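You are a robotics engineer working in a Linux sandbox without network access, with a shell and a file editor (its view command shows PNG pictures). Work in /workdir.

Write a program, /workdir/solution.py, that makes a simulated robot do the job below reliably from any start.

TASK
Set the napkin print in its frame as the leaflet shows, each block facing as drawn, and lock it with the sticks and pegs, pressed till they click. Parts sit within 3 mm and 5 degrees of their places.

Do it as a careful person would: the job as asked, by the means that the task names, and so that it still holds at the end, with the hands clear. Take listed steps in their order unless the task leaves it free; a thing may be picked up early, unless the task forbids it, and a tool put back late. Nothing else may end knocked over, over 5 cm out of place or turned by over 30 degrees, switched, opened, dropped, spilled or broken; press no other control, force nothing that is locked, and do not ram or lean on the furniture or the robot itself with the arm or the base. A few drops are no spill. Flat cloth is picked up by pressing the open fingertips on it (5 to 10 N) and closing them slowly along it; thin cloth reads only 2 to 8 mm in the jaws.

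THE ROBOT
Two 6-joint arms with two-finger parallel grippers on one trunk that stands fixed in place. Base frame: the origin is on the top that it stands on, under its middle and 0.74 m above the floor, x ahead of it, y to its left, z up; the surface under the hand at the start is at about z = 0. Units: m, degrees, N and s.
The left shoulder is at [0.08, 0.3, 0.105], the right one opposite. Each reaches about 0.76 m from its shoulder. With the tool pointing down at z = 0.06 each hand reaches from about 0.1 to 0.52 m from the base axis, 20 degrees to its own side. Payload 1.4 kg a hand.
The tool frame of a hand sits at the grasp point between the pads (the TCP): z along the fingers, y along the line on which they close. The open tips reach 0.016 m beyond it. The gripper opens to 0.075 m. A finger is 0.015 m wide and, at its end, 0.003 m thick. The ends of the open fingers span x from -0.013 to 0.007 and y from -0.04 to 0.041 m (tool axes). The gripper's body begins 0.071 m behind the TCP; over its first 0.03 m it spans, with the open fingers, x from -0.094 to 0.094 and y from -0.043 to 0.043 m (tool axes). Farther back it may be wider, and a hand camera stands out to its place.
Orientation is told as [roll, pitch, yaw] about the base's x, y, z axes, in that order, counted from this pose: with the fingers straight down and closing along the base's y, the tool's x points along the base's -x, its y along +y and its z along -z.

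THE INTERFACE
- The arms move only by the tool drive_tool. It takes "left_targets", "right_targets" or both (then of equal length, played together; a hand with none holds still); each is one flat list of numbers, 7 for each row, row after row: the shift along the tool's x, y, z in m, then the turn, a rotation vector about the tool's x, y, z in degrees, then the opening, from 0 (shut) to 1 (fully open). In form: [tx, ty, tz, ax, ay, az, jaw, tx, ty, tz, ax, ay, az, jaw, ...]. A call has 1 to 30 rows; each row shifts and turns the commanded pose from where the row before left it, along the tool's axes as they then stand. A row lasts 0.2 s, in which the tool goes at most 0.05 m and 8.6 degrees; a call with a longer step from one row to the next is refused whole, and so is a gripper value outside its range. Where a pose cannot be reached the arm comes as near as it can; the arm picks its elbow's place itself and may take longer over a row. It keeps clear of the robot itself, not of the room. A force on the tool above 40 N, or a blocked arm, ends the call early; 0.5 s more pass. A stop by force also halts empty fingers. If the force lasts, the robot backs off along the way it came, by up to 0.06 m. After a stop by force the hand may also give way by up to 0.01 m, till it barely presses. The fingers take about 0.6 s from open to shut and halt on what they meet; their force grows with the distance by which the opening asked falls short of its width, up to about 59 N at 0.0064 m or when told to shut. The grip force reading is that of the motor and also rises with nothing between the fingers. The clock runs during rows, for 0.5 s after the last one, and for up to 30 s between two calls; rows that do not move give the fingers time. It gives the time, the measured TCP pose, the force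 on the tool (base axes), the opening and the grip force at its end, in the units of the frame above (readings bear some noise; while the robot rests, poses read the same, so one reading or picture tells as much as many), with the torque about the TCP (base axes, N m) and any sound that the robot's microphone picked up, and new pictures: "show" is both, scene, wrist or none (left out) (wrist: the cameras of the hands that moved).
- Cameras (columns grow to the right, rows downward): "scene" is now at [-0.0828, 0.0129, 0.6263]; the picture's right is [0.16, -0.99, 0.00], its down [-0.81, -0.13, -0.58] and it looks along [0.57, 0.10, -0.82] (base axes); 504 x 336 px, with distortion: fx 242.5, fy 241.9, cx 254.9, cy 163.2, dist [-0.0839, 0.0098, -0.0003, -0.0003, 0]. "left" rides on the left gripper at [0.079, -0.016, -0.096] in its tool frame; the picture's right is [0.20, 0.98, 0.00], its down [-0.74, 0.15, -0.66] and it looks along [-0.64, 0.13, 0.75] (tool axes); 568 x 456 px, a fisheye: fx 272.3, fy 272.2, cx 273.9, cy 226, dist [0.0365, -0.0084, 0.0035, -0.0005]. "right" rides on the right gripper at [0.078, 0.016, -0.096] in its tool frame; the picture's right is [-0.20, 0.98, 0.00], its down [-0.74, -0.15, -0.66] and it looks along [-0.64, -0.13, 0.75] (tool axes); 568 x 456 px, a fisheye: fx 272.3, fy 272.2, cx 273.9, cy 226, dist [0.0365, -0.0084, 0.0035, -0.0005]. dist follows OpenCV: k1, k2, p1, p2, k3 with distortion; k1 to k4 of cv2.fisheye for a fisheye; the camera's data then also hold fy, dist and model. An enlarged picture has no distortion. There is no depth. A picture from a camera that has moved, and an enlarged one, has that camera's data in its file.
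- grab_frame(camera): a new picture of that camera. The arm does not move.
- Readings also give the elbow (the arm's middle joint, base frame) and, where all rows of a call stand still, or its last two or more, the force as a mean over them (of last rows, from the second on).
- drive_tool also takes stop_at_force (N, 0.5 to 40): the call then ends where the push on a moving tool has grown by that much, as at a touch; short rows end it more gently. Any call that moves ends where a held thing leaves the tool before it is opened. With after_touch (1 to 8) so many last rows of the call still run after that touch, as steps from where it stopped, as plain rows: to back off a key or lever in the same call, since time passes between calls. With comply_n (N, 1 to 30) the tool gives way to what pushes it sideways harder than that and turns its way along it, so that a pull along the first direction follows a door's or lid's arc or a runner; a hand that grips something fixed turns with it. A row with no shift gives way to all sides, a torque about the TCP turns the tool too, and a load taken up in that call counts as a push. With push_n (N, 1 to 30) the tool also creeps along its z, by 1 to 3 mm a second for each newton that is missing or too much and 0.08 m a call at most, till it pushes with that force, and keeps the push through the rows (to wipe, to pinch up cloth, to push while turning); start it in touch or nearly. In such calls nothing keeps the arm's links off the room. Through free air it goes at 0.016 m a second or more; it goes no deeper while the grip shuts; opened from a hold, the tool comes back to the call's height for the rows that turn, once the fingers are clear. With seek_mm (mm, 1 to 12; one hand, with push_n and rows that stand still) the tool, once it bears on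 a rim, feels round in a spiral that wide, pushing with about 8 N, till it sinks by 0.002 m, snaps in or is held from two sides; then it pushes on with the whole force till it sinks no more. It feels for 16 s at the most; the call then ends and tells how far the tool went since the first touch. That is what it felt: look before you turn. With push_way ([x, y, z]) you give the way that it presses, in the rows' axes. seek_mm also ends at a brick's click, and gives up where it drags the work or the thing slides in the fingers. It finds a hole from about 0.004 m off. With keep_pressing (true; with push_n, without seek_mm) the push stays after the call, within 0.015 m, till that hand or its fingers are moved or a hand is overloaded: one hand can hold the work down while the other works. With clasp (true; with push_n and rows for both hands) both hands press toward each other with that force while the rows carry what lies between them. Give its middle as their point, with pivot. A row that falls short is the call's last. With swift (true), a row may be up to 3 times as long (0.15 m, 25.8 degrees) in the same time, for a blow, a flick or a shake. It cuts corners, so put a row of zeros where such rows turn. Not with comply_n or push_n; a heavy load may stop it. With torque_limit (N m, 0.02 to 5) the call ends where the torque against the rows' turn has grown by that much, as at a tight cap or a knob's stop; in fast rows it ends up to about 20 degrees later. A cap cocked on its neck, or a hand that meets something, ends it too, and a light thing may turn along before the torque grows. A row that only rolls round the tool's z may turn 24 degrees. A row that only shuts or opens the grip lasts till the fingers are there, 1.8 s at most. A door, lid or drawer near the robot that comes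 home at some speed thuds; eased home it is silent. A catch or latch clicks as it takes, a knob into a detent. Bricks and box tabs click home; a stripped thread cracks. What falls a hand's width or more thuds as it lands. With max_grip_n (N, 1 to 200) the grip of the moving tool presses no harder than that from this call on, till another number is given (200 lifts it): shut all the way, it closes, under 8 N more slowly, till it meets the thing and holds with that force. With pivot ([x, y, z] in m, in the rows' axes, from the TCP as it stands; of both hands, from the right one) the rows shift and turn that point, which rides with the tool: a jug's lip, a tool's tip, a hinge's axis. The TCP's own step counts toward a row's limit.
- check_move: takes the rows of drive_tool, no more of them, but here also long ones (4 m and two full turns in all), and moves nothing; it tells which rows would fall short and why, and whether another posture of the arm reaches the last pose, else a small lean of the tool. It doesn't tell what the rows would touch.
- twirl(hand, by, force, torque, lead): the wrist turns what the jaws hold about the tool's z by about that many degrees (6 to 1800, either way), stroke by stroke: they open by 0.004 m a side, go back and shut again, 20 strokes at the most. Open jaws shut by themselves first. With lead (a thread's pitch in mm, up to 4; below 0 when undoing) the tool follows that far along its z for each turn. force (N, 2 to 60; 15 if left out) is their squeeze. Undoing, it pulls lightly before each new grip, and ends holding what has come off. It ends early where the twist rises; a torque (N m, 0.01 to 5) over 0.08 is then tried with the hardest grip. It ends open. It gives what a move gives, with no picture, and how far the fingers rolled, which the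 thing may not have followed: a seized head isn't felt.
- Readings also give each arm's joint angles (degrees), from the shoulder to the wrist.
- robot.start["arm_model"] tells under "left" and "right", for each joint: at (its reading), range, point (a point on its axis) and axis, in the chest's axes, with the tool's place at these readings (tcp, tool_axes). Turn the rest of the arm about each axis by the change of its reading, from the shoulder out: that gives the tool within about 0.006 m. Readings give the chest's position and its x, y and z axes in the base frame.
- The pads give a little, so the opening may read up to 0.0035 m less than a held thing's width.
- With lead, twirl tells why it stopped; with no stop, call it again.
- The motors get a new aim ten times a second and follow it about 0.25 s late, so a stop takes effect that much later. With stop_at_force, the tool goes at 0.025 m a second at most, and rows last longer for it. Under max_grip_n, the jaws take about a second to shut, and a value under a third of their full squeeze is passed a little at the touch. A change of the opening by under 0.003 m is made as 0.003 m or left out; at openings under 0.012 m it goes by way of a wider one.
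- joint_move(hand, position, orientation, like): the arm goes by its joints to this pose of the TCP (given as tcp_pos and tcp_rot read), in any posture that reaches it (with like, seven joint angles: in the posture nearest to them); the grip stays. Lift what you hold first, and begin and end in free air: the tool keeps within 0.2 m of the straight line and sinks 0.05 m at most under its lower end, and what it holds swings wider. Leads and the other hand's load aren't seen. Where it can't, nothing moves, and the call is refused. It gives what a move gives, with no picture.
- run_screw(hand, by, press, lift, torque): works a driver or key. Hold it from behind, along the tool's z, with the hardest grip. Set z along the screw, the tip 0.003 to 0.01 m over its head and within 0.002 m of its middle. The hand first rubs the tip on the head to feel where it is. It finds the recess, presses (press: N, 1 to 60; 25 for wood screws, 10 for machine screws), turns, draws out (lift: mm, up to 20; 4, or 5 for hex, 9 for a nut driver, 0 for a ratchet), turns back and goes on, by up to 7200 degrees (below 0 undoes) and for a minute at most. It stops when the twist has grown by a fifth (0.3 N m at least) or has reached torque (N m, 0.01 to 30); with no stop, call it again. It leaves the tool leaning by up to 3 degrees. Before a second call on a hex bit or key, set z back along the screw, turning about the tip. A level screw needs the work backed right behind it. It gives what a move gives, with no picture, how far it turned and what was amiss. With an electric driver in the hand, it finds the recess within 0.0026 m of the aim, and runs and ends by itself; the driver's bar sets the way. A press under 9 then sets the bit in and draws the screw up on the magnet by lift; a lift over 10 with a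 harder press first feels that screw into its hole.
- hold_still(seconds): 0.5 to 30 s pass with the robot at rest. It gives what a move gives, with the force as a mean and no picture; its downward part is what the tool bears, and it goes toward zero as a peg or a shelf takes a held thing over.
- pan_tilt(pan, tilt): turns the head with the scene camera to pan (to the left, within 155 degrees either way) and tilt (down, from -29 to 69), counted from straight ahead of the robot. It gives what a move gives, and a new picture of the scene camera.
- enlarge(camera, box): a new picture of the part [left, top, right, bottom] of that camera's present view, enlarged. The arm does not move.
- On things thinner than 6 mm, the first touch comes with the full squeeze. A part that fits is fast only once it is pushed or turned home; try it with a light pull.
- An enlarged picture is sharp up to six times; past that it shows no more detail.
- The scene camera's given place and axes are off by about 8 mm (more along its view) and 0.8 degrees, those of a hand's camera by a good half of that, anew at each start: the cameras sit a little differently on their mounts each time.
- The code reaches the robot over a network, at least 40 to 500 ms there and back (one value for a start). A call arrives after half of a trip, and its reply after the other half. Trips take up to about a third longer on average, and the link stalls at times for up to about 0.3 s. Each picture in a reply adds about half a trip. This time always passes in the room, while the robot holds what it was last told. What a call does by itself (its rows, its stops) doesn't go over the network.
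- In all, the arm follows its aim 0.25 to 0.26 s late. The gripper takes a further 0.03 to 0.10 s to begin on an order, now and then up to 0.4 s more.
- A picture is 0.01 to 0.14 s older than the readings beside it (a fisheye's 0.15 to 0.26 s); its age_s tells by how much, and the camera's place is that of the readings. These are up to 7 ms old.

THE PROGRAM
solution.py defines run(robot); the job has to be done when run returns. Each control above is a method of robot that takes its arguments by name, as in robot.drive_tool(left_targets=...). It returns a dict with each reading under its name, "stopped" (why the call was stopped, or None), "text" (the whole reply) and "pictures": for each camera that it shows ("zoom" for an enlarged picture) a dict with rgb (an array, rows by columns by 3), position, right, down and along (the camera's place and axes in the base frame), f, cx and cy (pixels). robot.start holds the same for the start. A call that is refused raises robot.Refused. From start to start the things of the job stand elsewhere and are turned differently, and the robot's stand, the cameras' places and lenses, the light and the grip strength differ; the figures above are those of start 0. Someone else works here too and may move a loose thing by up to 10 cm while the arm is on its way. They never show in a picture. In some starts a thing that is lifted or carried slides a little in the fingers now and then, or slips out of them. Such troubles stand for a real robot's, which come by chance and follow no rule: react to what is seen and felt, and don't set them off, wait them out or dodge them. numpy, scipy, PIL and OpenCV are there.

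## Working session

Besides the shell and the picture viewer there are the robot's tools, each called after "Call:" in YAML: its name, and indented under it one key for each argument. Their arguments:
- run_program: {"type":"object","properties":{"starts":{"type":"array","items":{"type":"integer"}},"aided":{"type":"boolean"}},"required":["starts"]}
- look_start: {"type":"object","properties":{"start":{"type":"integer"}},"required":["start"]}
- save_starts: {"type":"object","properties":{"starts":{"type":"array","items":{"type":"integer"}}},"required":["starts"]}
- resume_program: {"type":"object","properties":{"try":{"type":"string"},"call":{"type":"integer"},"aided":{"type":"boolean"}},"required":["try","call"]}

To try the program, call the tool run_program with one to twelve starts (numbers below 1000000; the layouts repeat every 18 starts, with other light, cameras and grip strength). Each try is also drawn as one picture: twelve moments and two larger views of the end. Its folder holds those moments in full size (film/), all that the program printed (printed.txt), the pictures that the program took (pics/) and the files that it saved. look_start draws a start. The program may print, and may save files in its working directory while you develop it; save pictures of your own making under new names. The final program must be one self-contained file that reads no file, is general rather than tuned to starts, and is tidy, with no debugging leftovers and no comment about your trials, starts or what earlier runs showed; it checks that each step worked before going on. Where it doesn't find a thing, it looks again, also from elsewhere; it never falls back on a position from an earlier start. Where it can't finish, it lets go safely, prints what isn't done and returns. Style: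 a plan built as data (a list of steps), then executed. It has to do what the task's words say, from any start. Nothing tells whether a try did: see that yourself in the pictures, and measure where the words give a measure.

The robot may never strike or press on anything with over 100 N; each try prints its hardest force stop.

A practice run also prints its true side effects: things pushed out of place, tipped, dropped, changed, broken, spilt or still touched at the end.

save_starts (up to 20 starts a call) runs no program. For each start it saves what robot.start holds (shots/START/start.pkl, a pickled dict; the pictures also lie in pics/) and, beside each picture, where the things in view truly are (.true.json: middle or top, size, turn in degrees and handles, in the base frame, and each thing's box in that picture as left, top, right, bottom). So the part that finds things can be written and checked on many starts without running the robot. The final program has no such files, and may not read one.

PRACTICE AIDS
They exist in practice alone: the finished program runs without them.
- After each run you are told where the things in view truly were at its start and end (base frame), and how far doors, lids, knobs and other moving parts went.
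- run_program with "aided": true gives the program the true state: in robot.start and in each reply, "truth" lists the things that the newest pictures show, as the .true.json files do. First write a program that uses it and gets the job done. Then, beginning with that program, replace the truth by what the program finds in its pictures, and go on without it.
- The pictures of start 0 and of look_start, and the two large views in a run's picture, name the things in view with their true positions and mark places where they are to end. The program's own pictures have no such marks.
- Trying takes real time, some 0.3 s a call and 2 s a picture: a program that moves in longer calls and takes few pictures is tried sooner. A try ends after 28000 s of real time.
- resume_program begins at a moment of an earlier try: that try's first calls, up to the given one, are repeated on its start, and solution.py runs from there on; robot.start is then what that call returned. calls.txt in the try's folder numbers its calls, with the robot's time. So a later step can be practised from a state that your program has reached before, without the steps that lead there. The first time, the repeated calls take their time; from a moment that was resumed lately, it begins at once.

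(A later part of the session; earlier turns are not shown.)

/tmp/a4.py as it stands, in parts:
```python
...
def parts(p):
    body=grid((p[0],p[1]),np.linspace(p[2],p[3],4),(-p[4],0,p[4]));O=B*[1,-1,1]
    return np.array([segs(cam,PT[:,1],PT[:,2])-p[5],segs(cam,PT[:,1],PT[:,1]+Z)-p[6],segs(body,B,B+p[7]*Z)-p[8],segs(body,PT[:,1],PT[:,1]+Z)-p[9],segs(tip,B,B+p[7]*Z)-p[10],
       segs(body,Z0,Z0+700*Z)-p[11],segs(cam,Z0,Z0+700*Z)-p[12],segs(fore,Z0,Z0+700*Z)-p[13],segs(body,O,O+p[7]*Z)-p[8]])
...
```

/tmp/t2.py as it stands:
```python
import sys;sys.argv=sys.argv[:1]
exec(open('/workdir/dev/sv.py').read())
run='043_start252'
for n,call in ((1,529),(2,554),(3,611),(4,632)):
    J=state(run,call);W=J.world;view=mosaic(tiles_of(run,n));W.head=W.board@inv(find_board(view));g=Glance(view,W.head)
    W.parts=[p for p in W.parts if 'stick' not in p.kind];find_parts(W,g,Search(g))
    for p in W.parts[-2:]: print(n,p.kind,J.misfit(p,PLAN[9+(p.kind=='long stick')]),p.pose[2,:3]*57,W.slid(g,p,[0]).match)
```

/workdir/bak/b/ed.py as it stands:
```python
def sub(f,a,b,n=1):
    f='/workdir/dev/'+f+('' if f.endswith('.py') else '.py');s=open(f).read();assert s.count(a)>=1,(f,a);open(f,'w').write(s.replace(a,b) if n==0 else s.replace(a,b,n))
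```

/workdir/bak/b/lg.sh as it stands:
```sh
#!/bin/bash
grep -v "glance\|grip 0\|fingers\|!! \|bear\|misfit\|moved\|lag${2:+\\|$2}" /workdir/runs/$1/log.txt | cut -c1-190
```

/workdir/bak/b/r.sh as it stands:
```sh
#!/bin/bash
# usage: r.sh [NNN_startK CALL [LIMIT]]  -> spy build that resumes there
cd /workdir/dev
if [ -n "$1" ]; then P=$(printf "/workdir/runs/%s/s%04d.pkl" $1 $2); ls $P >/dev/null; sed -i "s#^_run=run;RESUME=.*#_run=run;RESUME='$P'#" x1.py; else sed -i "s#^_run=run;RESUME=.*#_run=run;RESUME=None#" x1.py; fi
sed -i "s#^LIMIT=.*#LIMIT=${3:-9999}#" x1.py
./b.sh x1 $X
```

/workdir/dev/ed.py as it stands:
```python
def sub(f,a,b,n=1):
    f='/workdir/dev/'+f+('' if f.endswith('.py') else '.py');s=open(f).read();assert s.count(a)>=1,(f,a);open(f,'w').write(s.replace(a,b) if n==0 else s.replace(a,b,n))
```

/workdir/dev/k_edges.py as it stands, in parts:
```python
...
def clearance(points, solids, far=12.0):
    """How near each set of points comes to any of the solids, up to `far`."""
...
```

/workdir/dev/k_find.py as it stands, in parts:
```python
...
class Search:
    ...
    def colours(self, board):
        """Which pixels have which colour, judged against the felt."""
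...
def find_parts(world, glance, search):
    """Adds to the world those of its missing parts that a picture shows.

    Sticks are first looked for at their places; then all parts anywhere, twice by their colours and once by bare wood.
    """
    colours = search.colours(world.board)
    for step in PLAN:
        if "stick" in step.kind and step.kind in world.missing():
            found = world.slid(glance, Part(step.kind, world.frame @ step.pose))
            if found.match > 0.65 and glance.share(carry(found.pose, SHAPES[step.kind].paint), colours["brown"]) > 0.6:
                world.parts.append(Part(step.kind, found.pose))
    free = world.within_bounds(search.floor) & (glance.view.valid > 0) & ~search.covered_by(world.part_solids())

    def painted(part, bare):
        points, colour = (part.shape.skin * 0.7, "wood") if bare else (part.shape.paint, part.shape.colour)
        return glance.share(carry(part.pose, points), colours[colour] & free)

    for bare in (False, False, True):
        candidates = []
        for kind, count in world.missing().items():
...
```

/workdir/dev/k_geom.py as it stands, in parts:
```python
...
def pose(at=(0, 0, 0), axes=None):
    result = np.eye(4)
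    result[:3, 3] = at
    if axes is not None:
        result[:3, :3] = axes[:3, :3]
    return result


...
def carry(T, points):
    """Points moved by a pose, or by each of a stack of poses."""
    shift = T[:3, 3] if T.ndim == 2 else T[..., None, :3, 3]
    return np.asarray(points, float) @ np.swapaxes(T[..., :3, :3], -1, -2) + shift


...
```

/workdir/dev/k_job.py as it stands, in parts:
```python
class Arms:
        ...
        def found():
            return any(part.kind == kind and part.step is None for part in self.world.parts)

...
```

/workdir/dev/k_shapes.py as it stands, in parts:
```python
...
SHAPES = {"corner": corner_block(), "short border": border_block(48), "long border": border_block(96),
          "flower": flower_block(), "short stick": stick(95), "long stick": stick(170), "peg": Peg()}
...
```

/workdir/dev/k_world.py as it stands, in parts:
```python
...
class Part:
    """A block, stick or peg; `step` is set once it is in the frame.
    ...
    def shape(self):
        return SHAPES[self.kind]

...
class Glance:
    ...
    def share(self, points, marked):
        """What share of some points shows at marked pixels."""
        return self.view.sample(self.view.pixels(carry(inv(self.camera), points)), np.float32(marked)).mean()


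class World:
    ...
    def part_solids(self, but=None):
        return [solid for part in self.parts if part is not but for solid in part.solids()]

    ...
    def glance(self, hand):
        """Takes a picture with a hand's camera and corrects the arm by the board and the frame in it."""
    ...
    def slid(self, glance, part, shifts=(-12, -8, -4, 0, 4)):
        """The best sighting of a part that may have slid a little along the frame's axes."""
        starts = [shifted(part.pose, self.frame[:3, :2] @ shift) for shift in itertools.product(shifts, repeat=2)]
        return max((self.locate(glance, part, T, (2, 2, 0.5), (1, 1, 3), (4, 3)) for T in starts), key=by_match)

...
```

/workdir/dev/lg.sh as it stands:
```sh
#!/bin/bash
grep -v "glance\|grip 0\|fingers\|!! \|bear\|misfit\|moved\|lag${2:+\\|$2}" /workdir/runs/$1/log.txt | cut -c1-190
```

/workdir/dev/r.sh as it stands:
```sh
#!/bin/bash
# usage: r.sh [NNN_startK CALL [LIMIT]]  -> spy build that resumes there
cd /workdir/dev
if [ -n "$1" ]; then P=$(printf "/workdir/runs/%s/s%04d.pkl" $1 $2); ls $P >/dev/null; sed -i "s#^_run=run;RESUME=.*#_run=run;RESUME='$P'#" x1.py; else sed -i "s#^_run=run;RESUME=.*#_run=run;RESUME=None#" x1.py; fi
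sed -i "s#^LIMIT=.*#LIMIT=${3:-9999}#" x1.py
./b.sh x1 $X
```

```bash
cd /workdir; PYTHONPATH=/workdir/dev python3 - <<'E'
from ed import sub
sub('k_find','''            found = world.slid(glance, Part(step.kind, world.frame @ step.pose))
            if found.match > 0.65 and glance.share(carry(found.pose, SHAPES[step.kind].paint), colours["brown"]) > 0.6:
                world.parts.append(Part(step.kind, found.pose))
''','''            found, shape = world.slid(glance, Part(step.kind, world.frame @ step.pose)), SHAPES[step.kind]
            room = clearance(carry(found.pose[None], shape.skin), world.part_solids())[0]
            if found.match > 0.65 and room > -2.5 and glance.share(carry(found.pose, shape.paint), colours["brown"]) > 0.6:
                world.parts.append(Part(step.kind, found.pose))
''')
E
python /tmp/t2.py; dev/r.sh "" "" 1200
```

```text
1 short stick [-0.4  0.2 -0.   0.5] [-0.3 -0.3 57. ] 0.9451951200761687
1 long stick [ 0.3 -0.5 -0.2  2.9] [-0.  -2.8 56.9] 0.7059151070988438
2 short stick [-0.5  0.2 -0.   0.5] [-0.4 -0.3 57. ] 0.9475444281870407
2 long stick [ 0.3 -0.5 -0.2  2.9] [-0.  -2.8 56.9] 0.713276332748154
3 peg [ 117.9 -322.2  -10.9  108.3] [-56.1   0.    9.9] 0.7976489139104452
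3 short stick [ 3.8  0.4 -0.   0.3] [ 0.  -0.1 57. ] 0.6984506045119466
4 peg [ 117.9 -322.2  -10.9  108.3] [-56.1   0.    9.9] 0.7864358159609993
4 short stick [-1.6  0.4 -0.1  0.6] [-0.4 -0.1 57. ] 0.7501300279029438
```

Call:
run_program:
  starts: [261,262,263,264,265,266,267,268,269,270,276]

```text
start 261: the program ran to its end; ended at 1363 s after 759 calls; force stops 0; side effects: none; picture: runs/044_start261/film.png
truly, at the start (base frame, m): corner block middle [0.205, 0.171, 0.021], turned 45.0 degrees; corner block middle [0.448, 0.192, 0.021], turned 27.0 degrees; corner block middle [0.238, 0.341, 0.021], turned -111.0 degrees; corner block middle [0.39, 0.109, 0.021], turned 115.0 degrees; long border block middle [0.309, 0.189, 0.021], turned -99.0 degrees; long border block middle [0.322, 0.338, 0.021], turned 21.0 degrees; short border block middle [0.381, -0.162, 0.021], turned 157.0 degrees; short border block middle [0.24, -0.139, 0.021], turned 89.0 degrees; flower block middle [0.235, -0.239, 0.021], turned 75.0 degrees; long locking stick middle [0.427, -0.096, 0.018], turned -89.0 degrees; short locking stick middle [0.388, -0.216, 0.018], turned -4.0 degrees; taper peg middle [0.298, -0.375, 0.017], turned -6.0 degrees; taper peg middle [0.463, -0.259, 0.014], turned 14.0 degrees; printing parts board middle [0.325, 0.0, 0.011], turned -90.0 degrees; printing leaflet middle [0.624, -0.062, 0.133], turned -87.0 degrees; dress form middle [0.61, 0.47, 0.03], turned 80.0 degrees
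truly, at the end (base frame, m): corner block middle [0.34, 0.073, 0.03], turned -90.0 degrees; corner block middle [0.268, 0.073, 0.03], turned 0.0 degrees; corner block middle [0.268, -0.046, 0.03], turned 90.0 degrees; corner block middle [0.34, -0.046, 0.03], turned 180.0 degrees; long border block middle [0.34, 0.014, 0.03], turned -90.0 degrees; long border block middle [0.268, 0.014, 0.03], turned 90.0 degrees; short border block middle [0.304, -0.046, 0.03], turned 180.0 degrees; short border block middle [0.304, 0.073, 0.03], turned 0.0 degrees; flower block middle [0.304, 0.014, 0.03], turned -90.0 degrees; long locking stick middle [0.251, 0.0, 0.027], turned -90.0 degrees; short locking stick middle [0.303, -0.063, 0.027], turned 0.0 degrees; taper peg middle [0.239, 0.013, 0.035], turned -48.0 degrees; taper peg middle [0.303, -0.076, 0.035], turned -41.0 degrees
Trying again: something is in the way of the right hand.
Trying again: the right arm was stopped: stopped in row 8 (right hand): the held thing left the tool; the commanded pose is now the measured one.
Trying again: the right arm was stopped: stopped in row 7 (right hand): the held thing left the tool; the commanded pose is now the measured one.
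Trying again: the right arm was stopped: stopped in row 5 (right hand): the held thing left the tool; the commanded pose is now the measured one.
The print is set and locked.
calls 759 cpu 102

start 262: the program ran to its end; ended at 1528 s after 772 calls; force stops 0; side effects: none; picture: runs/044_start262/film.png
truly, at the start (base frame, m): corner block middle [0.163, 0.2, 0.012], turned -107.0 degrees; corner block middle [0.154, 0.315, 0.012], turned 121.0 degrees; corner block middle [0.489, 0.304, 0.012], turned -78.0 degrees; corner block middle [0.3, 0.26, 0.021], turned 180.0 degrees; long border block middle [0.4, 0.271, 0.021], turned 65.0 degrees; long border block middle [0.294, 0.321, 0.021], turned -10.0 degrees; short border block middle [0.245, -0.065, 0.021], turned 0.0 degrees; short border block middle [0.333, -0.087, 0.021], turned 141.0 degrees; flower block middle [0.254, -0.218, 0.021], turned 95.0 degrees; long locking stick middle [0.413, 0.006, 0.018], turned -85.0 degrees; short locking stick middle [0.435, -0.314, 0.015], turned -28.0 degrees; taper peg middle [0.467, -0.091, 0.014], turned -94.0 degrees; taper peg middle [0.451, -0.259, 0.017], turned -145.0 degrees; printing parts board middle [0.325, 0.1, 0.011], turned -90.0 degrees; printing frame middle [0.29, 0.1, 0.019], turned -90.0 degrees; printing leaflet middle [0.626, 0.064, 0.133], turned -101.0 degrees
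truly, at the end (base frame, m): corner block middle [0.268, 0.174, 0.03], turned 0.0 degrees; corner block middle [0.268, 0.054, 0.03], turned 90.0 degrees; corner block middle [0.339, 0.054, 0.03], turned 180.0 degrees; corner block middle [0.34, 0.174, 0.03], turned -90.0 degrees; long border block middle [0.34, 0.114, 0.03], turned -90.0 degrees; long border block middle [0.268, 0.114, 0.03], turned 90.0 degrees; short border block middle [0.304, 0.174, 0.03], turned 0.0 degrees; short border block middle [0.304, 0.054, 0.03], turned 180.0 degrees; flower block middle [0.304, 0.114, 0.03], turned -90.0 degrees; long locking stick middle [0.251, 0.1, 0.027], turned -90.0 degrees; short locking stick middle [0.303, 0.038, 0.027], turned 0.0 degrees; taper peg middle [0.303, 0.025, 0.035], turned -131.0 degrees; taper peg middle [0.238, 0.113, 0.035], turned -56.0 degrees
Trying again: the left arm was stopped: stopped in row 7 (left hand): the held thing left the tool; the commanded pose is now the measured one.
The print is set and locked.
calls 772 cpu 148

start 263: the program ran to its end; ended at 1218 s after 661 calls; force stops 0; side effects: none; picture: runs/044_start263/film.png
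truly, at the start (base frame, m): corner block middle [0.155, 0.159, 0.012], turned -41.0 degrees; corner block middle [0.259, 0.379, 0.021], turned -87.0 degrees; corner block middle [0.222, 0.362, 0.021], turned -4.0 degrees; corner block middle [0.418, 0.174, 0.021], turned 49.0 degrees; long border block middle [0.338, 0.163, 0.021], turned -115.0 degrees; long border block middle [0.315, 0.323, 0.021], turned -91.0 degrees; short border block middle [0.241, -0.134, 0.021], turned -139.0 degrees; short border block middle [0.369, -0.161, 0.021], turned 93.0 degrees; flower block middle [0.322, -0.324, 0.021], turned 74.0 degrees; long locking stick middle [0.433, 0.054, 0.018], turned -76.0 degrees; short locking stick middle [0.456, -0.334, 0.018], turned -75.0 degrees; taper peg middle [0.409, -0.428, 0.008], turned -128.0 degrees; taper peg middle [0.415, -0.239, 0.017], turned 23.0 degrees; printing leaflet middle [0.599, -0.062, 0.133], turned -90.0 degrees; printing parts board middle [0.325, 0.0, 0.011], turned -90.0 degrees; dress form middle [0.61, 0.47, 0.03], turned 80.0 degrees
truly, at the end (base frame, m): corner block middle [0.339, 0.074, 0.03], turned -90.0 degrees; corner block middle [0.268, -0.046, 0.03], turned 90.0 degrees; corner block middle [0.34, -0.045, 0.03], turned -180.0 degrees; corner block middle [0.268, 0.074, 0.03], turned 0.0 degrees; long border block middle [0.268, 0.014, 0.03], turned 90.0 degrees; long border block middle [0.339, 0.014, 0.03], turned -90.0 degrees; short border block middle [0.304, -0.046, 0.03], turned -180.0 degrees; short border block middle [0.304, 0.074, 0.03], turned 0.0 degrees; flower block middle [0.304, 0.014, 0.03], turned -90.0 degrees; long locking stick middle [0.251, 0.0, 0.027], turned -90.0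 degrees; short locking stick middle [0.304, -0.062, 0.027], turned -180.0 degrees; taper peg middle [0.238, 0.013, 0.035], turned 124.0 degrees; taper peg middle [0.304, -0.077, 0.035], turned -73.0 degrees
Trying again: the peg is not where it was.
The print is set and locked.
calls 661 cpu 89

start 264: the program ran to its end; ended at 1274 s after 710 calls; force stops 0; side effects: none; picture: runs/044_start264/film.png
truly, at the start (base frame, m): corner block middle [0.142, 0.068, 0.012], turned 6.0 degrees; corner block middle [0.231, 0.198, 0.021], turned 11.0 degrees; corner block middle [0.488, 0.076, 0.012], turned -113.0 degrees; corner block middle [0.255, 0.146, 0.021], turned 120.0 degrees; long border block middle [0.377, 0.12, 0.021], turned 114.0 degrees; long border block middle [0.224, 0.324, 0.021], turned 33.0 degrees; short border block middle [0.255, -0.193, 0.021], turned 116.0 degrees; short border block middle [0.344, -0.224, 0.021], turned 35.0 degrees; flower block middle [0.262, -0.298, 0.021], turned 78.0 degrees; long locking stick middle [0.446, -0.056, 0.018], turned 118.0 degrees; short locking stick middle [0.368, -0.51, 0.009], turned -156.0 degrees; taper peg middle [0.262, -0.428, 0.017], turned -7.0 degrees; taper peg middle [0.459, -0.21, 0.015], turned -17.0 degrees; printing parts board middle [0.325, -0.05, 0.011], turned -90.0 degrees; printing frame middle [0.29, -0.05, 0.019], turned -90.0 degrees; dress form middle [0.61, 0.42, 0.03], turned 80.0 degrees
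truly, at the end (base frame, m): corner block middle [0.268, 0.024, 0.03], turned 0.0 degrees; corner block middle [0.34, 0.024, 0.03], turned -90.0 degrees; corner block middle [0.268, -0.096, 0.03], turned 90.0 degrees; corner block middle [0.339, -0.096, 0.03], turned 180.0 degrees; long border block middle [0.268, -0.036, 0.03], turned 90.0 degrees; long border block middle [0.34, -0.036, 0.03], turned -90.0 degrees; short border block middle [0.304, 0.024, 0.03], turned 0.0 degrees; short border block middle [0.304, -0.096, 0.03], turned 180.0 degrees; flower block middle [0.304, -0.036, 0.03], turned -90.0 degrees; long locking stick middle [0.251, -0.049, 0.027], turned -90.0 degrees; short locking stick middle [0.303, -0.112, 0.027], turned 180.0 degrees; taper peg middle [0.239, -0.037, 0.035], turned -56.0 degrees; taper peg middle [0.302, -0.126, 0.035], turned 34.0 degrees
The print is set and locked.
calls 710 cpu 95

start 265: the program ran to its end; ended at 1523 s after 1009 calls; force stops 0; side effects: none; picture: runs/044_start265/film.png
truly, at the start (base frame, m): corner block middle [0.209, 0.205, 0.021], turned 30.0 degrees; corner block middle [0.313, 0.373, 0.021], turned -162.0 degrees; corner block middle [0.245, 0.361, 0.021], turned 113.0 degrees; corner block middle [0.3, 0.16, 0.021], turned 180.0 degrees; long border block middle [0.397, 0.187, 0.021], turned -4.0 degrees; long border block middle [0.3, 0.27, 0.021], turned -90.0 degrees; short border block middle [0.331, -0.143, 0.021], turned 134.0 degrees; short border block middle [0.43, -0.164, 0.021], turned 119.0 degrees; flower block middle [0.254, -0.332, 0.021], turned -111.0 degrees; long locking stick middle [0.42, 0.062, 0.018], turned 81.0 degrees; short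 locking stick middle [0.455, -0.269, 0.018], turned 81.0 degrees; taper peg middle [0.329, -0.309, 0.017], turned -129.0 degrees; taper peg middle [0.501, -0.467, 0.008], turned -172.0 degrees; printing parts board middle [0.325, 0.0, 0.011], turned -90.0 degrees; dress form middle [0.61, 0.47, 0.03], turned 80.0 degrees; printing frame middle [0.29, 0.0, 0.019], turned -90.0 degrees
truly, at the end (base frame, m): corner block middle [0.266, 0.083, 0.03], turned -6.0 degrees; corner block middle [0.324, -0.043, 0.03], turned 175.0 degrees; corner block middle [0.252, -0.036, 0.03], turned 85.0 degrees; corner block middle [0.337, 0.076, 0.03], turned -95.0 degrees; long border block middle [0.259, 0.023, 0.03], turned 83.0 degrees; long border block middle [0.331, 0.017, 0.03], turned -96.0 degrees; short border block middle [0.302, 0.079, 0.03], turned -6.0 degrees; short border block middle [0.288, -0.04, 0.03], turned 175.0 degrees; flower block middle [0.295, 0.02, 0.03], turned -96.0 degrees; long locking stick middle [0.24, 0.012, 0.027], turned 83.0 degrees; short locking stick middle [0.286, -0.056, 0.027], turned 175.0 degrees; taper peg middle [0.231, 0.026, 0.035], turned -70.0 degrees; taper peg middle [0.288, -0.067, 0.037], turned -154.0 degrees
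Trying again: the left arm was stopped: stopped in row 13 (left hand): the arm was blocked; the commanded pose is now the measured one.
Trying again: the board with the frame is not to be seen.
Trying again: the board with the frame is not to be seen.
Trying again: the board with the frame is not to be seen.
Trying again: the board with the frame is not to be seen.
Trying again: the board with the frame is not to be seen.
Stopping, as too many attempts have failed.
Not done: right peg.
calls 1009 cpu 322

start 266: the program ran to its end; ended at 1206 s after 651 calls; force stops 0; side effects: none; picture: runs/044_start266/film.png
truly, at the start (base frame, m): corner block middle [0.22, 0.296, 0.021], turned -56.0 degrees; corner block middle [0.255, 0.444, 0.021], turned 105.0 degrees; corner block middle [0.45, 0.29, 0.021], turned 168.0 degrees; corner block middle [0.346, -0.061, 0.021], turned 11.0 degrees; long border block middle [0.343, 0.287, 0.021], turned -90.0 degrees; long border block middle [0.297, 0.332, 0.021], turned -93.0 degrees; short border block middle [0.245, -0.065, 0.021], turned 0.0 degrees; short border block middle [0.398, -0.032, 0.021], turned 82.0 degrees; flower block middle [0.284, -0.17, 0.021], turned 72.0 degrees; long locking stick middle [0.414, 0.132, 0.018], turned -112.0 degrees; short locking stick middle [0.322, -0.296, 0.018], turned -55.0 degrees; taper peg middle [0.442, -0.051, 0.017], turned -83.0 degrees; taper peg middle [0.393, -0.324, 0.008], turned 42.0 degrees; printing parts board middle [0.325, 0.1, 0.011], turned -90.0 degrees; printing frame middle [0.29, 0.1, 0.019], turned -90.0 degrees; printing leaflet middle [0.608, 0.071, 0.133], turned -84.0 degrees
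truly, at the end (base frame, m): corner block middle [0.268, 0.054, 0.03], turned 90.0 degrees; corner block middle [0.34, 0.174, 0.03], turned -90.0 degrees; corner block middle [0.339, 0.054, 0.03], turned 180.0 degrees; corner block middle [0.268, 0.174, 0.03], turned 0.0 degrees; long border block middle [0.34, 0.114, 0.03], turned -90.0 degrees; long border block middle [0.268, 0.114, 0.03], turned 90.0 degrees; short border block middle [0.304, 0.174, 0.03], turned 0.0 degrees; short border block middle [0.304, 0.054, 0.03], turned 180.0 degrees; flower block middle [0.304, 0.114, 0.03], turned -90.0 degrees; long locking stick middle [0.251, 0.1, 0.027], turned 90.0 degrees; short locking stick middle [0.303, 0.038, 0.027], turned 0.0 degrees; taper peg middle [0.303, 0.024, 0.035], turned 72.0 degrees; taper peg middle [0.238, 0.113, 0.035], turned -101.0 degrees
The print is set and locked.
calls 651 cpu 67

start 267: the program ran to its end; ended at 1256 s after 657 calls; force stops 0; side effects: none; picture: runs/044_start267/film.png
truly, at the start (base frame, m): corner block middle [0.169, 0.091, 0.012], turned -161.0 degrees; corner block middle [0.253, 0.491, 0.021], turned -108.0 degrees; corner block middle [0.305, 0.369, 0.021], turned 87.0 degrees; corner block middle [0.274, 0.239, 0.021], turned -140.0 degrees; long border block middle [0.371, 0.267, 0.021], turned 105.0 degrees; long border block middle [0.229, 0.319, 0.021], turned 57.0 degrees; short border block middle [0.41, -0.049, 0.021], turned -53.0 degrees; short border block middle [0.353, -0.056, 0.021], turned 85.0 degrees; flower block middle [0.163, -0.128, 0.017], turned -107.0 degrees; long locking stick middle [0.419, 0.196, 0.018], turned 91.0 degrees; short locking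 stick middle [0.359, -0.325, 0.005], turned 19.0 degrees; taper peg middle [0.284, -0.266, 0.017], turned -140.0 degrees; taper peg middle [0.36, -0.239, 0.024], turned 153.0 degrees; printing parts board middle [0.325, 0.1, 0.011], turned -90.0 degrees; printing frame middle [0.29, 0.1, 0.019], turned -90.0 degrees; printing leaflet middle [0.636, 0.096, 0.133], turned -77.0 degrees
truly, at the end (base frame, m): corner block middle [0.268, 0.173, 0.03], turned 0.0 degrees; corner block middle [0.339, 0.054, 0.03], turned -180.0 degrees; corner block middle [0.34, 0.173, 0.03], turned -90.0 degrees; corner block middle [0.268, 0.054, 0.03], turned 90.0 degrees; long border block middle [0.34, 0.114, 0.03], turned -90.0 degrees; long border block middle [0.268, 0.114, 0.03], turned 90.0 degrees; short border block middle [0.304, 0.173, 0.03], turned 0.0 degrees; short border block middle [0.304, 0.054, 0.03], turned -180.0 degrees; flower block middle [0.304, 0.114, 0.03], turned -90.0 degrees; long locking stick middle [0.251, 0.1, 0.027], turned -90.0 degrees; short locking stick middle [0.304, 0.037, 0.027], turned 0.0 degrees; taper peg middle [0.238, 0.113, 0.035], turned -54.0 degrees; taper peg middle [0.303, 0.024, 0.035], turned -56.0 degrees
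The print is set and locked.
calls 657 cpu 84

start 268: the program ran to its end; ended at 1147 s after 616 calls; force stops 0; side effects: none; picture: runs/044_start268/film.png
truly, at the start (base frame, m): corner block middle [0.151, 0.138, 0.012], turned 18.0 degrees; corner block middle [0.227, 0.362, 0.021], turned 119.0 degrees; corner block middle [0.416, 0.312, 0.021], turned -73.0 degrees; corner block middle [0.405, 0.218, 0.021], turned -37.0 degrees; long border block middle [0.33, 0.267, 0.021], turned -109.0 degrees; long border block middle [0.316, 0.462, 0.021], turned 2.0 degrees; short border block middle [0.302, -0.109, 0.021], turned -154.0 degrees; short border block middle [0.379, -0.039, 0.021], turned -149.0 degrees; flower block middle [0.29, -0.179, 0.021], turned 175.0 degrees; long locking stick middle [0.455, 0.163, 0.018], turned -90.0 degrees; short locking stick middle [0.273, -0.256, 0.018], turned -12.0 degrees; taper peg middle [0.432, -0.112, 0.017], turned -99.0 degrees; taper peg middle [0.349, -0.282, 0.017], turned 92.0 degrees; printing parts board middle [0.325, 0.1, 0.011], turned -90.0 degrees; printing frame middle [0.29, 0.1, 0.019], turned -90.0 degrees; printing leaflet middle [0.619, 0.089, 0.133], turned -93.0 degrees
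truly, at the end (base frame, m): corner block middle [0.268, 0.054, 0.03], turned 90.0 degrees; corner block middle [0.268, 0.174, 0.03], turned 0.0 degrees; corner block middle [0.34, 0.174, 0.03], turned -90.0 degrees; corner block middle [0.339, 0.054, 0.03], turned 180.0 degrees; long border block middle [0.34, 0.114, 0.03], turned -90.0 degrees; long border block middle [0.268, 0.114, 0.03], turned 90.0 degrees; short border block middle [0.304, 0.054, 0.03], turned 180.0 degrees; short border block middle [0.304, 0.174, 0.03], turned 0.0 degrees; flower block middle [0.304, 0.114, 0.03], turned -90.0 degrees; long locking stick middle [0.251, 0.1, 0.027], turned 90.0 degrees; short locking stick middle [0.303, 0.038, 0.027], turned 0.0 degrees; taper peg middle [0.303, 0.024, 0.035], turned 77.0 degrees; taper peg middle [0.238, 0.113, 0.035], turned -11.0 degrees
Trying again: the corner is not where it was.
The print is set and locked.
calls 616 cpu 98

start 269: the program ran to its end; ended at 2024 s after 1010 calls; force stops 0; side effects: none; picture: runs/044_start269/film.png
truly, at the start (base frame, m): corner block middle [0.146, 0.017, 0.012], turned 37.0 degrees; corner block middle [0.253, 0.27, 0.021], turned 76.0 degrees; corner block middle [0.406, 0.123, 0.021], turned 89.0 degrees; corner block middle [0.413, 0.082, 0.021], turned -38.0 degrees; long border block middle [0.331, 0.087, 0.021], turned -94.0 degrees; long border block middle [0.127, 0.144, 0.012], turned -48.0 degrees; short border block middle [0.323, -0.283, 0.021], turned 66.0 degrees; short border block middle [0.404, -0.308, 0.021], turned 132.0 degrees; flower block middle [0.26, -0.45, 0.021], turned -81.0 degrees; long locking stick middle [0.43, -0.14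, 0.018], turned -72.0 degrees; short locking stick middle [0.319, -0.413, 0.018], turned 77.0 degrees; taper peg middle [0.369, -0.486, 0.017], turned -8.0 degrees; taper peg middle [0.448, -0.366, 0.017], turned 28.0 degrees; printing leaflet middle [0.604, -0.179, 0.133], turned -88.0 degrees; printing parts board middle [0.325, -0.1, 0.011], turned -90.0 degrees; printing frame middle [0.29, -0.1, 0.019], turned -90.0 degrees
truly, at the end (base frame, m): corner block middle [0.339, -0.153, 0.03], turned -180.0 degrees; corner block middle [0.268, -0.026, 0.03], turned 0.0 degrees; corner block middle [0.267, -0.148, 0.03], turned 90.0 degrees; corner block middle [0.339, -0.026, 0.03], turned -90.0 degrees; long border block middle [0.268, -0.087, 0.03], turned 90.0 degrees; long border block middle [0.339, -0.086, 0.03], turned -90.0 degrees; short border block middle [0.304, -0.027, 0.03], turned 0.0 degrees; short border block middle [0.304, -0.148, 0.03], turned -180.0 degrees; flower block middle [0.304, -0.087, 0.03], turned -90.0 degrees; long locking stick middle [0.43, -0.14, 0.018], turned -73.0 degrees; short locking stick middle [0.316, -0.41, 0.018], turned 77.0 degrees; taper peg middle [0.369, -0.486, 0.017], turned -6.0 degrees; taper peg middle [0.448, -0.365, 0.017], turned 72.0 degrees
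Trying again: the far border is not in its place.
Trying again: the right border is not in its place.
Trying again: something is in the way of the left hand.
Trying again: the near right corner is not in its place.
Trying again: the corner is not where it was.
Trying again: the corner is not where it was.
Trying again: the corner is not where it was.
Trying again: the corner is not where it was.
Trying again: something is in the way of the right hand.
Trying again: something is in the way of the right hand.
Trying again: something is in the way of the right hand.
Trying again: something is in the way of the right hand.
Trying again: something is in the way of the right hand.
Stopping, as too many attempts have failed.
Not done: far right corner, short stick, long stick, near peg, right peg.
calls 1010 cpu 263

start 270: the program ran to its end; ended at 1489 s after 714 calls; force stops 0; side effects: none; picture: runs/044_start270/film.png
truly, at the start (base frame, m): corner block middle [0.203, 0.23, 0.021], turned -169.0 degrees; corner block middle [0.235, 0.28, 0.021], turned -90.0 degrees; corner block middle [0.294, 0.399, 0.021], turned -79.0 degrees; corner block middle [0.267, -0.129, 0.021], turned 76.0 degrees; long border block middle [0.43, 0.232, 0.021], turned 97.0 degrees; long border block middle [0.309, 0.296, 0.021], turned 103.0 degrees; short border block middle [0.244, -0.08, 0.021], turned -157.0 degrees; short border block middle [0.326, 0.215, 0.021], turned 23.0 degrees; flower block middle [0.309, -0.34, 0.021], turned -45.0 degrees; long locking stick middle [0.41, 0.05, 0.018], turned -90.0 degrees; short locking stick middle [0.437, -0.186, 0.018], turned -150.0 degrees; taper peg middle [0.42, -0.334, 0.017], turned 149.0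 degrees; taper peg middle [0.445, -0.081, 0.017], turned -103.0 degrees; printing parts board middle [0.325, 0.05, 0.011], turned -90.0 degrees; printing frame middle [0.29, 0.05, 0.019], turned -90.0 degrees; dress form middle [0.61, 0.52, 0.03], turned 80.0 degrees
truly, at the end (base frame, m): corner block middle [0.268, 0.004, 0.03], turned 90.0 degrees; corner block middle [0.268, 0.124, 0.03], turned 0.0 degrees; corner block middle [0.34, 0.123, 0.03], turned -90.0 degrees; corner block middle [0.339, 0.004, 0.03], turned 180.0 degrees; long border block middle [0.268, 0.064, 0.03], turned 90.0 degrees; long border block middle [0.339, 0.064, 0.03], turned -90.0 degrees; short border block middle [0.304, 0.123, 0.03], turned 0.0 degrees; short border block middle [0.304, 0.004, 0.03], turned 180.0 degrees; flower block middle [0.304, 0.064, 0.03], turned -90.0 degrees; long locking stick middle [0.25, 0.05, 0.027], turned -90.0 degrees; short locking stick middle [0.304, -0.013, 0.027], turned 180.0 degrees; taper peg middle [0.238, 0.063, 0.035], turned -33.0 degrees; taper peg middle [0.302, -0.025, 0.035], turned -48.0 degrees
The print is set and locked.
calls 714 cpu 93

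start 276: the program ran to its end; ended at 1296 s after 682 calls; force stops 0; side effects: none; picture: runs/044_start276/film.png
truly, at the start (base frame, m): corner block middle [0.094, 0.015, 0.012], turned -77.0 degrees; corner block middle [0.294, 0.328, 0.021], turned 142.0 degrees; corner block middle [0.304, 0.44, 0.021], turned 154.0 degrees; corner block middle [0.242, 0.289, 0.021], turned -69.0 degrees; long border block middle [0.354, 0.265, 0.021], turned -90.0 degrees; long border block middle [0.222, 0.483, 0.021], turned 159.0 degrees; short border block middle [0.219, -0.085, 0.021], turned 92.0 degrees; short border block middle [0.331, -0.1, 0.021], turned -176.0 degrees; flower block middle [0.205, -0.223, 0.021], turned -35.0 degrees; long locking stick middle [0.405, 0.007, 0.018], turned -76.0 degrees; short locking stick middle [0.428, -0.246, 0.016], turned -178.0 degrees; taper peg middle [0.404, -0.137, 0.017], turned -35.0 degrees; taper peg middle [0.386, -0.2, 0.017], turned 76.0 degrees; printing parts board middle [0.275, 0.1, 0.011], turned -90.0 degrees; printing leaflet middle [0.593, 0.109, 0.133], turned -102.0 degrees; printing frame middle [0.24, 0.1, 0.019], turned -90.0 degrees
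truly, at the end (base frame, m): corner block middle [0.218, 0.054, 0.03], turned 90.0 degrees; corner block middle [0.29, 0.054, 0.03], turned -180.0 degrees; corner block middle [0.218, 0.174, 0.03], turned 0.0 degrees; corner block middle [0.29, 0.174, 0.03], turned -90.0 degrees; long border block middle [0.29, 0.114, 0.03], turned -90.0 degrees; long border block middle [0.218, 0.114, 0.03], turned 90.0 degrees; short border block middle [0.254, 0.054, 0.03], turned 180.0 degrees; short border block middle [0.254, 0.174, 0.03], turned 0.0 degrees; flower block middle [0.254, 0.114, 0.03], turned -90.0 degrees; long locking stick middle [0.201, 0.1, 0.027], turned 90.0 degrees; short locking stick middle [0.254, 0.038, 0.027], turned 180.0 degrees; taper peg middle [0.254, 0.025, 0.035], turned 42.0 degrees; taper peg middle [0.189, 0.113, 0.035], turned -41.0 degrees
Trying again: the corner is not where it was.
The print is set and locked.
calls 682 cpu 90
```

```bash
cd /workdir; awk '/FETCH right peg/{p=1} p' runs/044_start265/log.txt | cut -c1-220 | head -60; ls runs/044_start265/film
```

```text
FETCH right peg call 531 t 979.4 cpu 61
  pick peg right cost 6.0 at [ 501.5 -478.9    8. ] lean 10 10 tip 6.8 to [140.  -60.    8.3] stage
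      lag [2.6 0.2]
      glance r 538 0.89 [ 0.2  1.5 -0.2  0.1  0.1  0.1]
    examine peg 0.86 [-0.1 -1.3 -0.   0.   0.   0.5]  v074
      glance r 546 0.9 [ 0.  -0.2  0.  -0.  -0.  -0. ]
    examine peg 0.84 [ 0.2 -0.9  0.   0.   0.  -0.1]  v075
      lag [5.5 0.4]
      glance r 558 0.65 [ 0.7 -2.  -1.4 -0.2  0.1 -0.3]
    grip 0.62 [ 0.9 -0.7 -0.3  0.  -1.1 -0.2] w 19.4 v076
      glance r 567 0.69 [-0.9 -0.6 -1.7 -0.3  0.3 -0.1]
    examine peg 0.84 [-3.5 -1.8 -0.1  0.  -0.  -0.6]  v077
FETCH right peg call 567 t 1050.0 cpu 63
  pick peg left cost 3.9 at [429.6 -70.4  16.9] lean 35 45 tip 16.4 to [ 13.  -75.8  26.4] final
      lag [5.3 0.3]
      lag [1.1 0.5]
      glance l 577 0.84 [ 1.5  0.7  0.3  0.1 -0.3  0.1]
    examine peg 0.85 [-0.9  0.1 -0.  -0.   0.   0.7]  v078
      glance l 584 0.94 [ 1.7  0.   0.7 -0.1 -0.4  0.1]
    examine peg 0.84 [ 0.1  0.1  0.  -0.   0.  -0.1]  v079
      lag [4.4 0.8]
      glance l 593 0.77 [ 0.4 -0.4  0.1 -0.1 -0.1 -0. ]
    grip 0.75 [-1.2  0.2  3.1  0.   0.7 -0. ] w 19.6 v080
    sight 0.78 0.86 [-1.1  3.1  1.4  0.1 -0.8 -0. ] v081
      height over 6.3 [-6.6 -3.8]
      bear [ -0.  -0. -12.] tip off [-0.8  3.  -2. ] force [-1.   0.1 11.1]  [  5.5 -76.5  29.8] 64.2
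      bear [-0. -0. -2.] tip off [1.  0.6 1.2] force [-1.   0.9  1.1]  [  7.4 -79.   32.9] 67.3
      height over 6.5 [-5.7 -3.2]
    sight 0.48 0.83 [ 0.4 -0.5  0.   0.  -0.1  0. ] v082
      bear [ -0.  -0. -12.] tip off [-0.4  3.6 -5.1] force [-1.2  1.  10.8]  [ 12.3 -72.1  27.3] 61.4
      bear [ -0.  -0. -10.] tip off [0.2 2.5 0.8] force [ 0.1 -0.8 10.9]  [ 13.  -73.4  28.3] 62.3
      bear [ -0.  -0. -15.] tip off [-1.6  4.5 -3.1] force [-1.4  2.2 16.6]  [ 11.  -72.4  25.3] 59.5
      NEW 616 heard snap
      STOP 616 stopped in row 13 (left hand): the arm was blocked; the commanded pose is now the measured one
   !! play Trouble('the left arm was stopped: stopped in row 13 (left hand): the arm was blocked; the commanded pose is now the measured one')
   !! bear Trouble('the left arm was stopped: stopped in row 13 (left hand): the arm was blocked; the commanded pose is now the measured one')
   !! fetch Trouble('the left arm was stopped: stopped in row 13 (left hand): the arm was blocked; the commanded pose is now the measured one')
    anchor left 618 [ 0.1  0.2 -0.   0.  -0.1  0.1] -> [ 0.3 -0.   0.5 -0.1 -0.1  0.1]
      STOP 619 stopped in row 17 (left hand): the held thing left the tool; the commanded pose is now the measured one
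   !! play Trouble('the left arm was stopped: stopped in row 17 (left hand): the held thing left the tool; the commanded pose is now the measured one')
      lag [2.6 0.2]
00_0s.png
01_102s.png
02_222s.png
03_532s.png
04_907s.png
05_1183s.png
06_1260s.png
07_1332s.png
08_1393s.png
09_1458s.png
10_1497s.png
11_1523s.png
```

```bash
cd /workdir; dev/lg.sh 044_start269 | cut -c1-170 | head -150
```

```text
    anchor left 2 [-0.3 -1.1 -1.9 -0.2  0.3 -0.2] -> [ 0.3  0.3 -0.8 -0.1  0.3 -0.2]
    anchor right 4 [-0.6  0.  -2.7  0.2  0.2  0.2] -> [-0.3 -0.6  0.4 -0.1  0.2 -0. ]
SURVEY 13 missing {} placed 0 v001
FETCH far left corner call 74 t 147.0 cpu 36
  pick corner right cost 2.4 at [149.6  15.8  11.6] lean 0 0 tip 11.6 to [49.5 73.5 21.5] final
    examine corner 0.83 [-0.   7.7 -0.  -0.  -0.  -0.3]  v002
FETCH far left corner call 80 t 153.6 cpu 37
  pick corner left cost 2.5 at [418.8  79.6  20.6] lean 0 0 tip 20.6 to [49.5 73.5 21.5] final
    examine corner 0.92 [-0.2  0.6  0.   0.  -0.   0.3]  v003
    examine corner 0.92 [ 0.2  0.5 -0.   0.  -0.   0.9]  v004
    examine corner 0.89 [-2.8 -0.3  0.  -0.   0.  -0.4]  v007
PUSH far left corner (np.int64(0),) call 109
    chose left push the far left corner [321.7 -30.4  23.9] z [ 20.8  -0.1 -97.8] y [97.8 -0.4 20.8] 0.1
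    examine corner 0.86 [ 0.6 -0.6 -0.  -0.  -0.   0.2]  v008
FETCH far border call 120 t 231.6 cpu 38
  pick long border right cost 2.4 at [131.3 142.5  11.6] lean 0 0 tip 11.6 to [49.5 12.  21.5] final
    examine long border 0.8 [ 1.1  7.  -0.3 -0.1 -0.1 -0.2]  v009
FETCH far border call 129 t 256.8 cpu 40
  pick long border right cost 2.7 at [132.4 149.5  11.2] lean 0 0 tip 11.2 to [49.5 12.  21.5] final
    examine long border 0.84 [-0.2 -0.2  0.   0.   0.  -0.1]  v010
    examine long border 0.75 [-0.2  1.6 -2.8 -0.6  0.3 -0. ]  v011
    examine long border 0.89 [ 0.1 -2.9 -0.1 -0.  -0.   0.1]  v014
PUSH far border (np.int64(1),) call 157
    chose right push the far border [ 343.9 -146.7   23.9] z [  0.1  20.8 -97.8] y [ 0.4 97.8 20.8] 0.1
    examine long border 0.86 [-0.1  4.9  0.1  0.  -0.  -0. ]  v015
    anchor right 171 [-0.4 -1.3 -0.8  0.  -0.1  0.3] -> [-1.5  0.8 -1.2  0.   0.1  0.2]
SURVEY 182 missing {} placed 1 v016
FETCH far border call 182 t 341.2 cpu 51
FETCH far right corner call 182 t 341.2 cpu 51
  pick corner right cost 2.8 at [149.6  15.8  11.6] lean 0 0 tip 11.6 to [ 49.5 -46.5  21.5] final
    examine corner 0.81 [ 0.4  8.8 -0.  -0.   0.  -0.8]  v017
FETCH far right corner call 189 t 366.6 cpu 52
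  pick corner right cost 2.8 at [150.   24.6  11.6] lean 15 15 tip 11.6 to [ 49.5 -46.5  21.5] final
    examine corner 0.83 [ 0.2 -0.2  0.  -0.   0.   1.1]  v018
    examine corner 0.86 [-0.   0.2 -0.  -0.   0.   0.2]  v019
    examine corner 0.88 [-0.3  2.8 -0.   0.   0.  -0.6]  v022
FETCH left border call 212 t 412.2 cpu 54
  pick short border right cost 2.4 at [ 326.6 -286.2   20.6] lean 0 0 tip 20.6 to [12.9 73.5 21.5] final
    examine short border 0.93 [ 0.1  6.1  0.   0.  -0.1 -0. ]  v023
FETCH left border call 218 t 421.9 cpu 55
  pick short border right cost 2.6 at [ 326.7 -280.1   20.6] lean 0 0 tip 20.6 to [12.9 73.5 21.5] final
    examine short border 0.92 [ 0.1 -0.9 -0.  -0.   0.  -0.4]  v024
    examine short border 0.85 [-0.1 -0.9  0.1  0.   0.   0.2]  v025
    examine short border 0.91 [-0.2  0.4 -0.1  0.  -0.  -0.6]  v028
FETCH flower call 239 t 457.4 cpu 56
  pick flower right cost 4.8 at [ 262.5 -453.2   20.6] lean 15 15 tip 20.5 to [ 4.9 12.  21.5] final
    examine flower 0.97 [-1.5  1.3  0.1 -0.   0.  -0.4]  v029
    examine flower 0.97 [0.2 0.2 0.  0.  0.  0. ]  v030
    examine flower 0.97 [-1.6  1.  -0.  -0.  -0.  -0.9]  v033
PUSH flower (np.int64(0),) call 267
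    chose right push the flower [268.  -88.6  23.9] z [ 20.8  -0.1 -97.8] y [-97.8   0.4 -20.8] 0.1
    examine flower 0.93 [ 0.1  2.2 -0.  -0.1 -0.   0.1]  v034
FETCH right border call 280 t 539.9 cpu 58
  pick short border right cost 2.8 at [ 408.1 -311.8   20.6] lean 0 0 tip 16.1 to [ 12.9 -54.5  21.5] final
    examine short border 0.91 [-0.2  1.9  0.1 -0.  -0.  -0.2]  v035
    examine short border 0.85 [-0.  -0.   0.   0.  -0.   0.1]  v036
    examine short border 0.89 [-0.7 -1.4 -0.1 -0.  -0.  -0. ]  v039
PUSH right border (np.int64(1),) call 305
    chose right push the right border [ 306.8 -175.1   23.9] z [  0.1  20.8 -97.8] y [ 0.4 97.8 20.8] 0.1
    examine short border 0.89 [ 0.7  5.   0.  -0.  -0.   0.1]  v040
    anchor right 319 [-0.4 -0.2  0.1 -0.2  0.1 -0.3] -> [-0.3 -0.1 -0.1 -0.2  0.1 -0.3]
SURVEY 330 missing {} placed 5 v041
FETCH right border call 330 t 616.3 cpu 70
FETCH near left corner call 330 t 616.3 cpu 70
  pick corner left cost 2.9 at [258.8 268.8  20.6] lean 15 15 tip 22.5 to [-23.3  73.5  21.5] final
    examine corner 0.83 [-0.8  0.1 -0.   0.   0.   1. ]  v042
    examine corner 0.84 [ 0.1 -0.   0.  -0.  -0.  -0.8]  v043
    examine corner 0.87 [-0.  -0.  -0.   0.  -0.   0.4]  v046
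FETCH near border call 355 t 678.3 cpu 71
  pick long border left cost 5.0 at [336.1  85.   20.6] lean 0 0 tip 16.1 to [-40.  165.   11.6] stage
    examine long border 0.91 [-0.2 -0.3  0.2 -0.1 -0.   0.1]  v047
    examine long border 0.87 [ 0.1 -0.3  0.  -0.  -0.  -0. ]  v048
    examine long border 0.91 [-0.5 -0.9  0.2  0.  -0.1  0. ]  v050
FETCH near border call 381 t 727.1 cpu 74
  pick long border right cost 3.0 at [254.5  61.8  20.8] lean 0 0 tip 16.3 to [-31.3  12.7  21.5] final
    examine long border 0.87 [-0.9  6.5 -0.6 -0.   0.2 -0.1]  v051
FETCH near border call 390 t 748.0 cpu 75
  pick long border right cost 3.2 at [253.6  68.3  20.2] lean 0 0 tip 15.7 to [-31.3  12.7  21.5] final
    examine long border 0.93 [-0.1  0.3  0.  -0.   0.  -0. ]  v052
    examine long border 0.93 [ 0.5 -0.4 -0.2  0.   0.1 -0.1]  v053
    examine long border 0.91 [ 0.3  0.2  0.1  0.1 -0.  -0.3]  v056
PUSH near border (np.int64(0),) call 413
    chose right push the near border [245.7 -87.5  23.9] z [ 20.8  -0.1 -97.8] y [-97.8   0.4 -20.8] 0.1
    examine long border 0.94 [ 0.2  0.6 -0.1  0.  -0.   0.1]  v057
FETCH near right corner call 425 t 808.8 cpu 77
  pick corner left cost 3.9 at [412.1 120.9  20.6] lean 15 15 tip 22.5 to [-31.3 -46.5  21.5] final
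    examine corner 0.93 [-0.6 -2.1  0.  -0.  -0.  -0.5]  v058
    examine corner 0.91 [-0.1 -0.1  0.   0.  -0.  -0.1]  v059
   settle off 449 [  0.7 -10.3  19.5  -3.4  -1.   -0.5] q [ 67.2  43.9  55.1  59.6  83.1 -21.3] want [ 67.   45.3  56.7  60.1  83.6 -21.1] time: 864.8 left_tcp_pos: [0.25
    anchor left 451 [-1.6 -2.8  1.9 -0.5 -0.1 -0.5] -> [-0.3 -0.5  0.4 -0.1  0.  -0.3]
SURVEY 466 missing {} placed 8 v061
FETCH near right corner call 466 t 886.4 cpu 85
  pick corner left cost 4.0 at [409.5 117.9  22.1] lean 30 30 tip 20.4 to [-23.3 -54.5  21.5] final
    examine corner 0.82 [ 2.1  1.  -1.6 -0.1 -0.2  0.3]  v062
    examine corner 0.84 [ 0.8 -0.5 -0.   0.   0.   0. ]  v063
    examine corner 0.79 [-2.1  0.1  0.1  0.   0.  -0.3]  v066
PUSH near right corner (np.int64(1),) call 492
    chose right push the near right corner [ 269.4 -176.    23.9] z [  0.1  20.8 -97.8] y [ 0.4 97.8 20.8] 0.1
    examine corner 0.92 [ 1.5  5.8 -0.1 -0.  -0.  -0.1]  v067
    anchor right 511 [-1.1  0.2  2.1  0.3  0.  -0.3] -> [-0.   0.9  1.4  0.4 -0.2 -0.2]
SURVEY 522 missing {} placed 8 v068
PUSH near border (np.int64(0),) call 522
    chose right push the near border [239.4 -89.   23.9] z [ 20.8  -0.1 -97.8] y [-97.8   0.4 -20.8] 0.2
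    examine long border 0.77 [ 0.3 -1.   0.1  0.  -0.   0.2]  v069
FETCH near right corner call 534 t 1036.8 cpu 97
    chose left look [ 295.2 -100.7   55.9] z [ -8.7 -49.2 -86.6] y [ 98.5 -17.4   0. ] -3.7
    examine corner 0.39 [0. 0. 0. 0. 0. 0.]  v070
FETCH near right corner call 543 t 1061.5 cpu 99
  pick corner right cost 9.7 at [ 282.7 -171.9   30.7] lean 0 0 tip 26.2 to [-40.  165.   11.8] stage
    examine corner 0.35 [0. 0. 0. 0. 0. 0.]  v071
    anchor right 554 [-2.2  2.3 -1.   0.  -0.1 -0. ] -> [-1.2  0.1 -0.6  0.1 -0.  -0. ]
SURVEY 565 missing {} placed 8 v072
FETCH near right corner call 565 t 1096.6 cpu 112
    chose left look [ 295.3 -100.7   55.9] z [ -8.7 -49.2 -86.6] y [ 98.5 -17.4   0. ] -3.7
    examine corner 0.48 [0. 0. 0. 0. 0. 0.]  v073
FETCH near right corner call 570 t 1124.8 cpu 114
  pick corner right cost 9.8 at [ 282.7 -172.    30.7] lean 15 15 tip 26.3 to [-40.  165.   11.8] stage
    examine corner 0.46 [0. 0. 0. 0. 0. 0.]  v074
    anchor right 580 [-2.4 -1.8  0.1 -0.1  0.  -0. ] -> [-1.7 -0.6 -0.4 -0.1  0.2  0.1]
SURVEY 591 missing {} placed 8 v075
FETCH near right corner call 591 t 1158.7 cpu 128
SWEEP corner [524.   37.3  11.7] call 591
    chose left take the corner [511.4  15.5   8. ] z [ 25.9  -0.  -96.6] y [96.6 -0.  25.9] -6.5
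    anchor left 598 [-1.7 -4.1 -4.6  0.3  0.1 -0.8] -> [-1.  -1.6 -0.1  0.2 -0.  -0.3]
SURVEY 615 missing {'corner': 1} placed 8 v076
FETCH near right corner call 615 t 1216.9 cpu 141
SURVEY 624 missing {} placed 8 v077
FETCH near right corner call 624 t 1216.9 cpu 150
    chose left look [ 295.4 -100.7   55.9] z [ -8.7 -49.2 -86.6] y [ 98.5 -17.4   0. ] -3.7
    examine corner 0.52 [  10.4   84.2   27.    45.1  -87.  -126.1]  v078
FETCH near right corner call 630 t 1261.9 cpu 153
  pick corner right cost 4.3 at [293.3 -87.7  57.7] lean 32 15 tip 59.4 to [-23.3 -55.3  21.5] final
    examine corner 0.39 [0. 0. 0. 0. 0. 0.]  v079
    anchor right 640 [ 0.5 -0.7  1.1 -0.3 -0.2  0.2] -> [ 0.   0.1  1.3 -0.3 -0.3  0.3]
SURVEY 651 missing {} placed 8 v080
FETCH near right corner call 651 t 1294.2 cpu 162
    chose left look [ 295.4 -100.8   55.9] z [ -8.7 -49.2 -86.6] y [ 98.5 -17.4   0. ] -3.7
    examine corner 0.44 [0. 0. 0. 0. 0. 0.]  v081
FETCH near right corner call 656 t 1321.0 cpu 165
  pick corner left cost 10.2 at [ 282.8 -172.    30.7] lean 15 15 tip 26.3 to [140.  240.   11.8] stage
    examine corner 0.64 [-12.    9.4   0.1 125.4   0.2 126.1] ink? v082
FETCH near right corner call 662 t 1329.0 cpu 168
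    chose right look [ 258.2 -233.8   56. ] z [  8.7  49.2 -86.6] y [-98.5  17.4   0. ] -3.7
    examine corner 0.7 [  -2.    -0.1    5.1   98.5 -128.1   28.1] ink? v083
FETCH near right corner call 670 t 1354.2 cpu 171
SWEEP corner [ 268.8 -162.7   35.9] call 670
    chose right take the corner [ 292.  -168.7   26.9] z [   0.    0. -100.] y [  0. 100.   0.] -5.7
SURVEY 690 missing {} placed 8 v084
FETCH near right corner call 690 t 1379.7 cpu 184
    chose left look [ 295.3 -100.8   55.9] z [ -8.7 -49.2 -86.6] y [ 98.5 -17.4   0. ] -3.7
```

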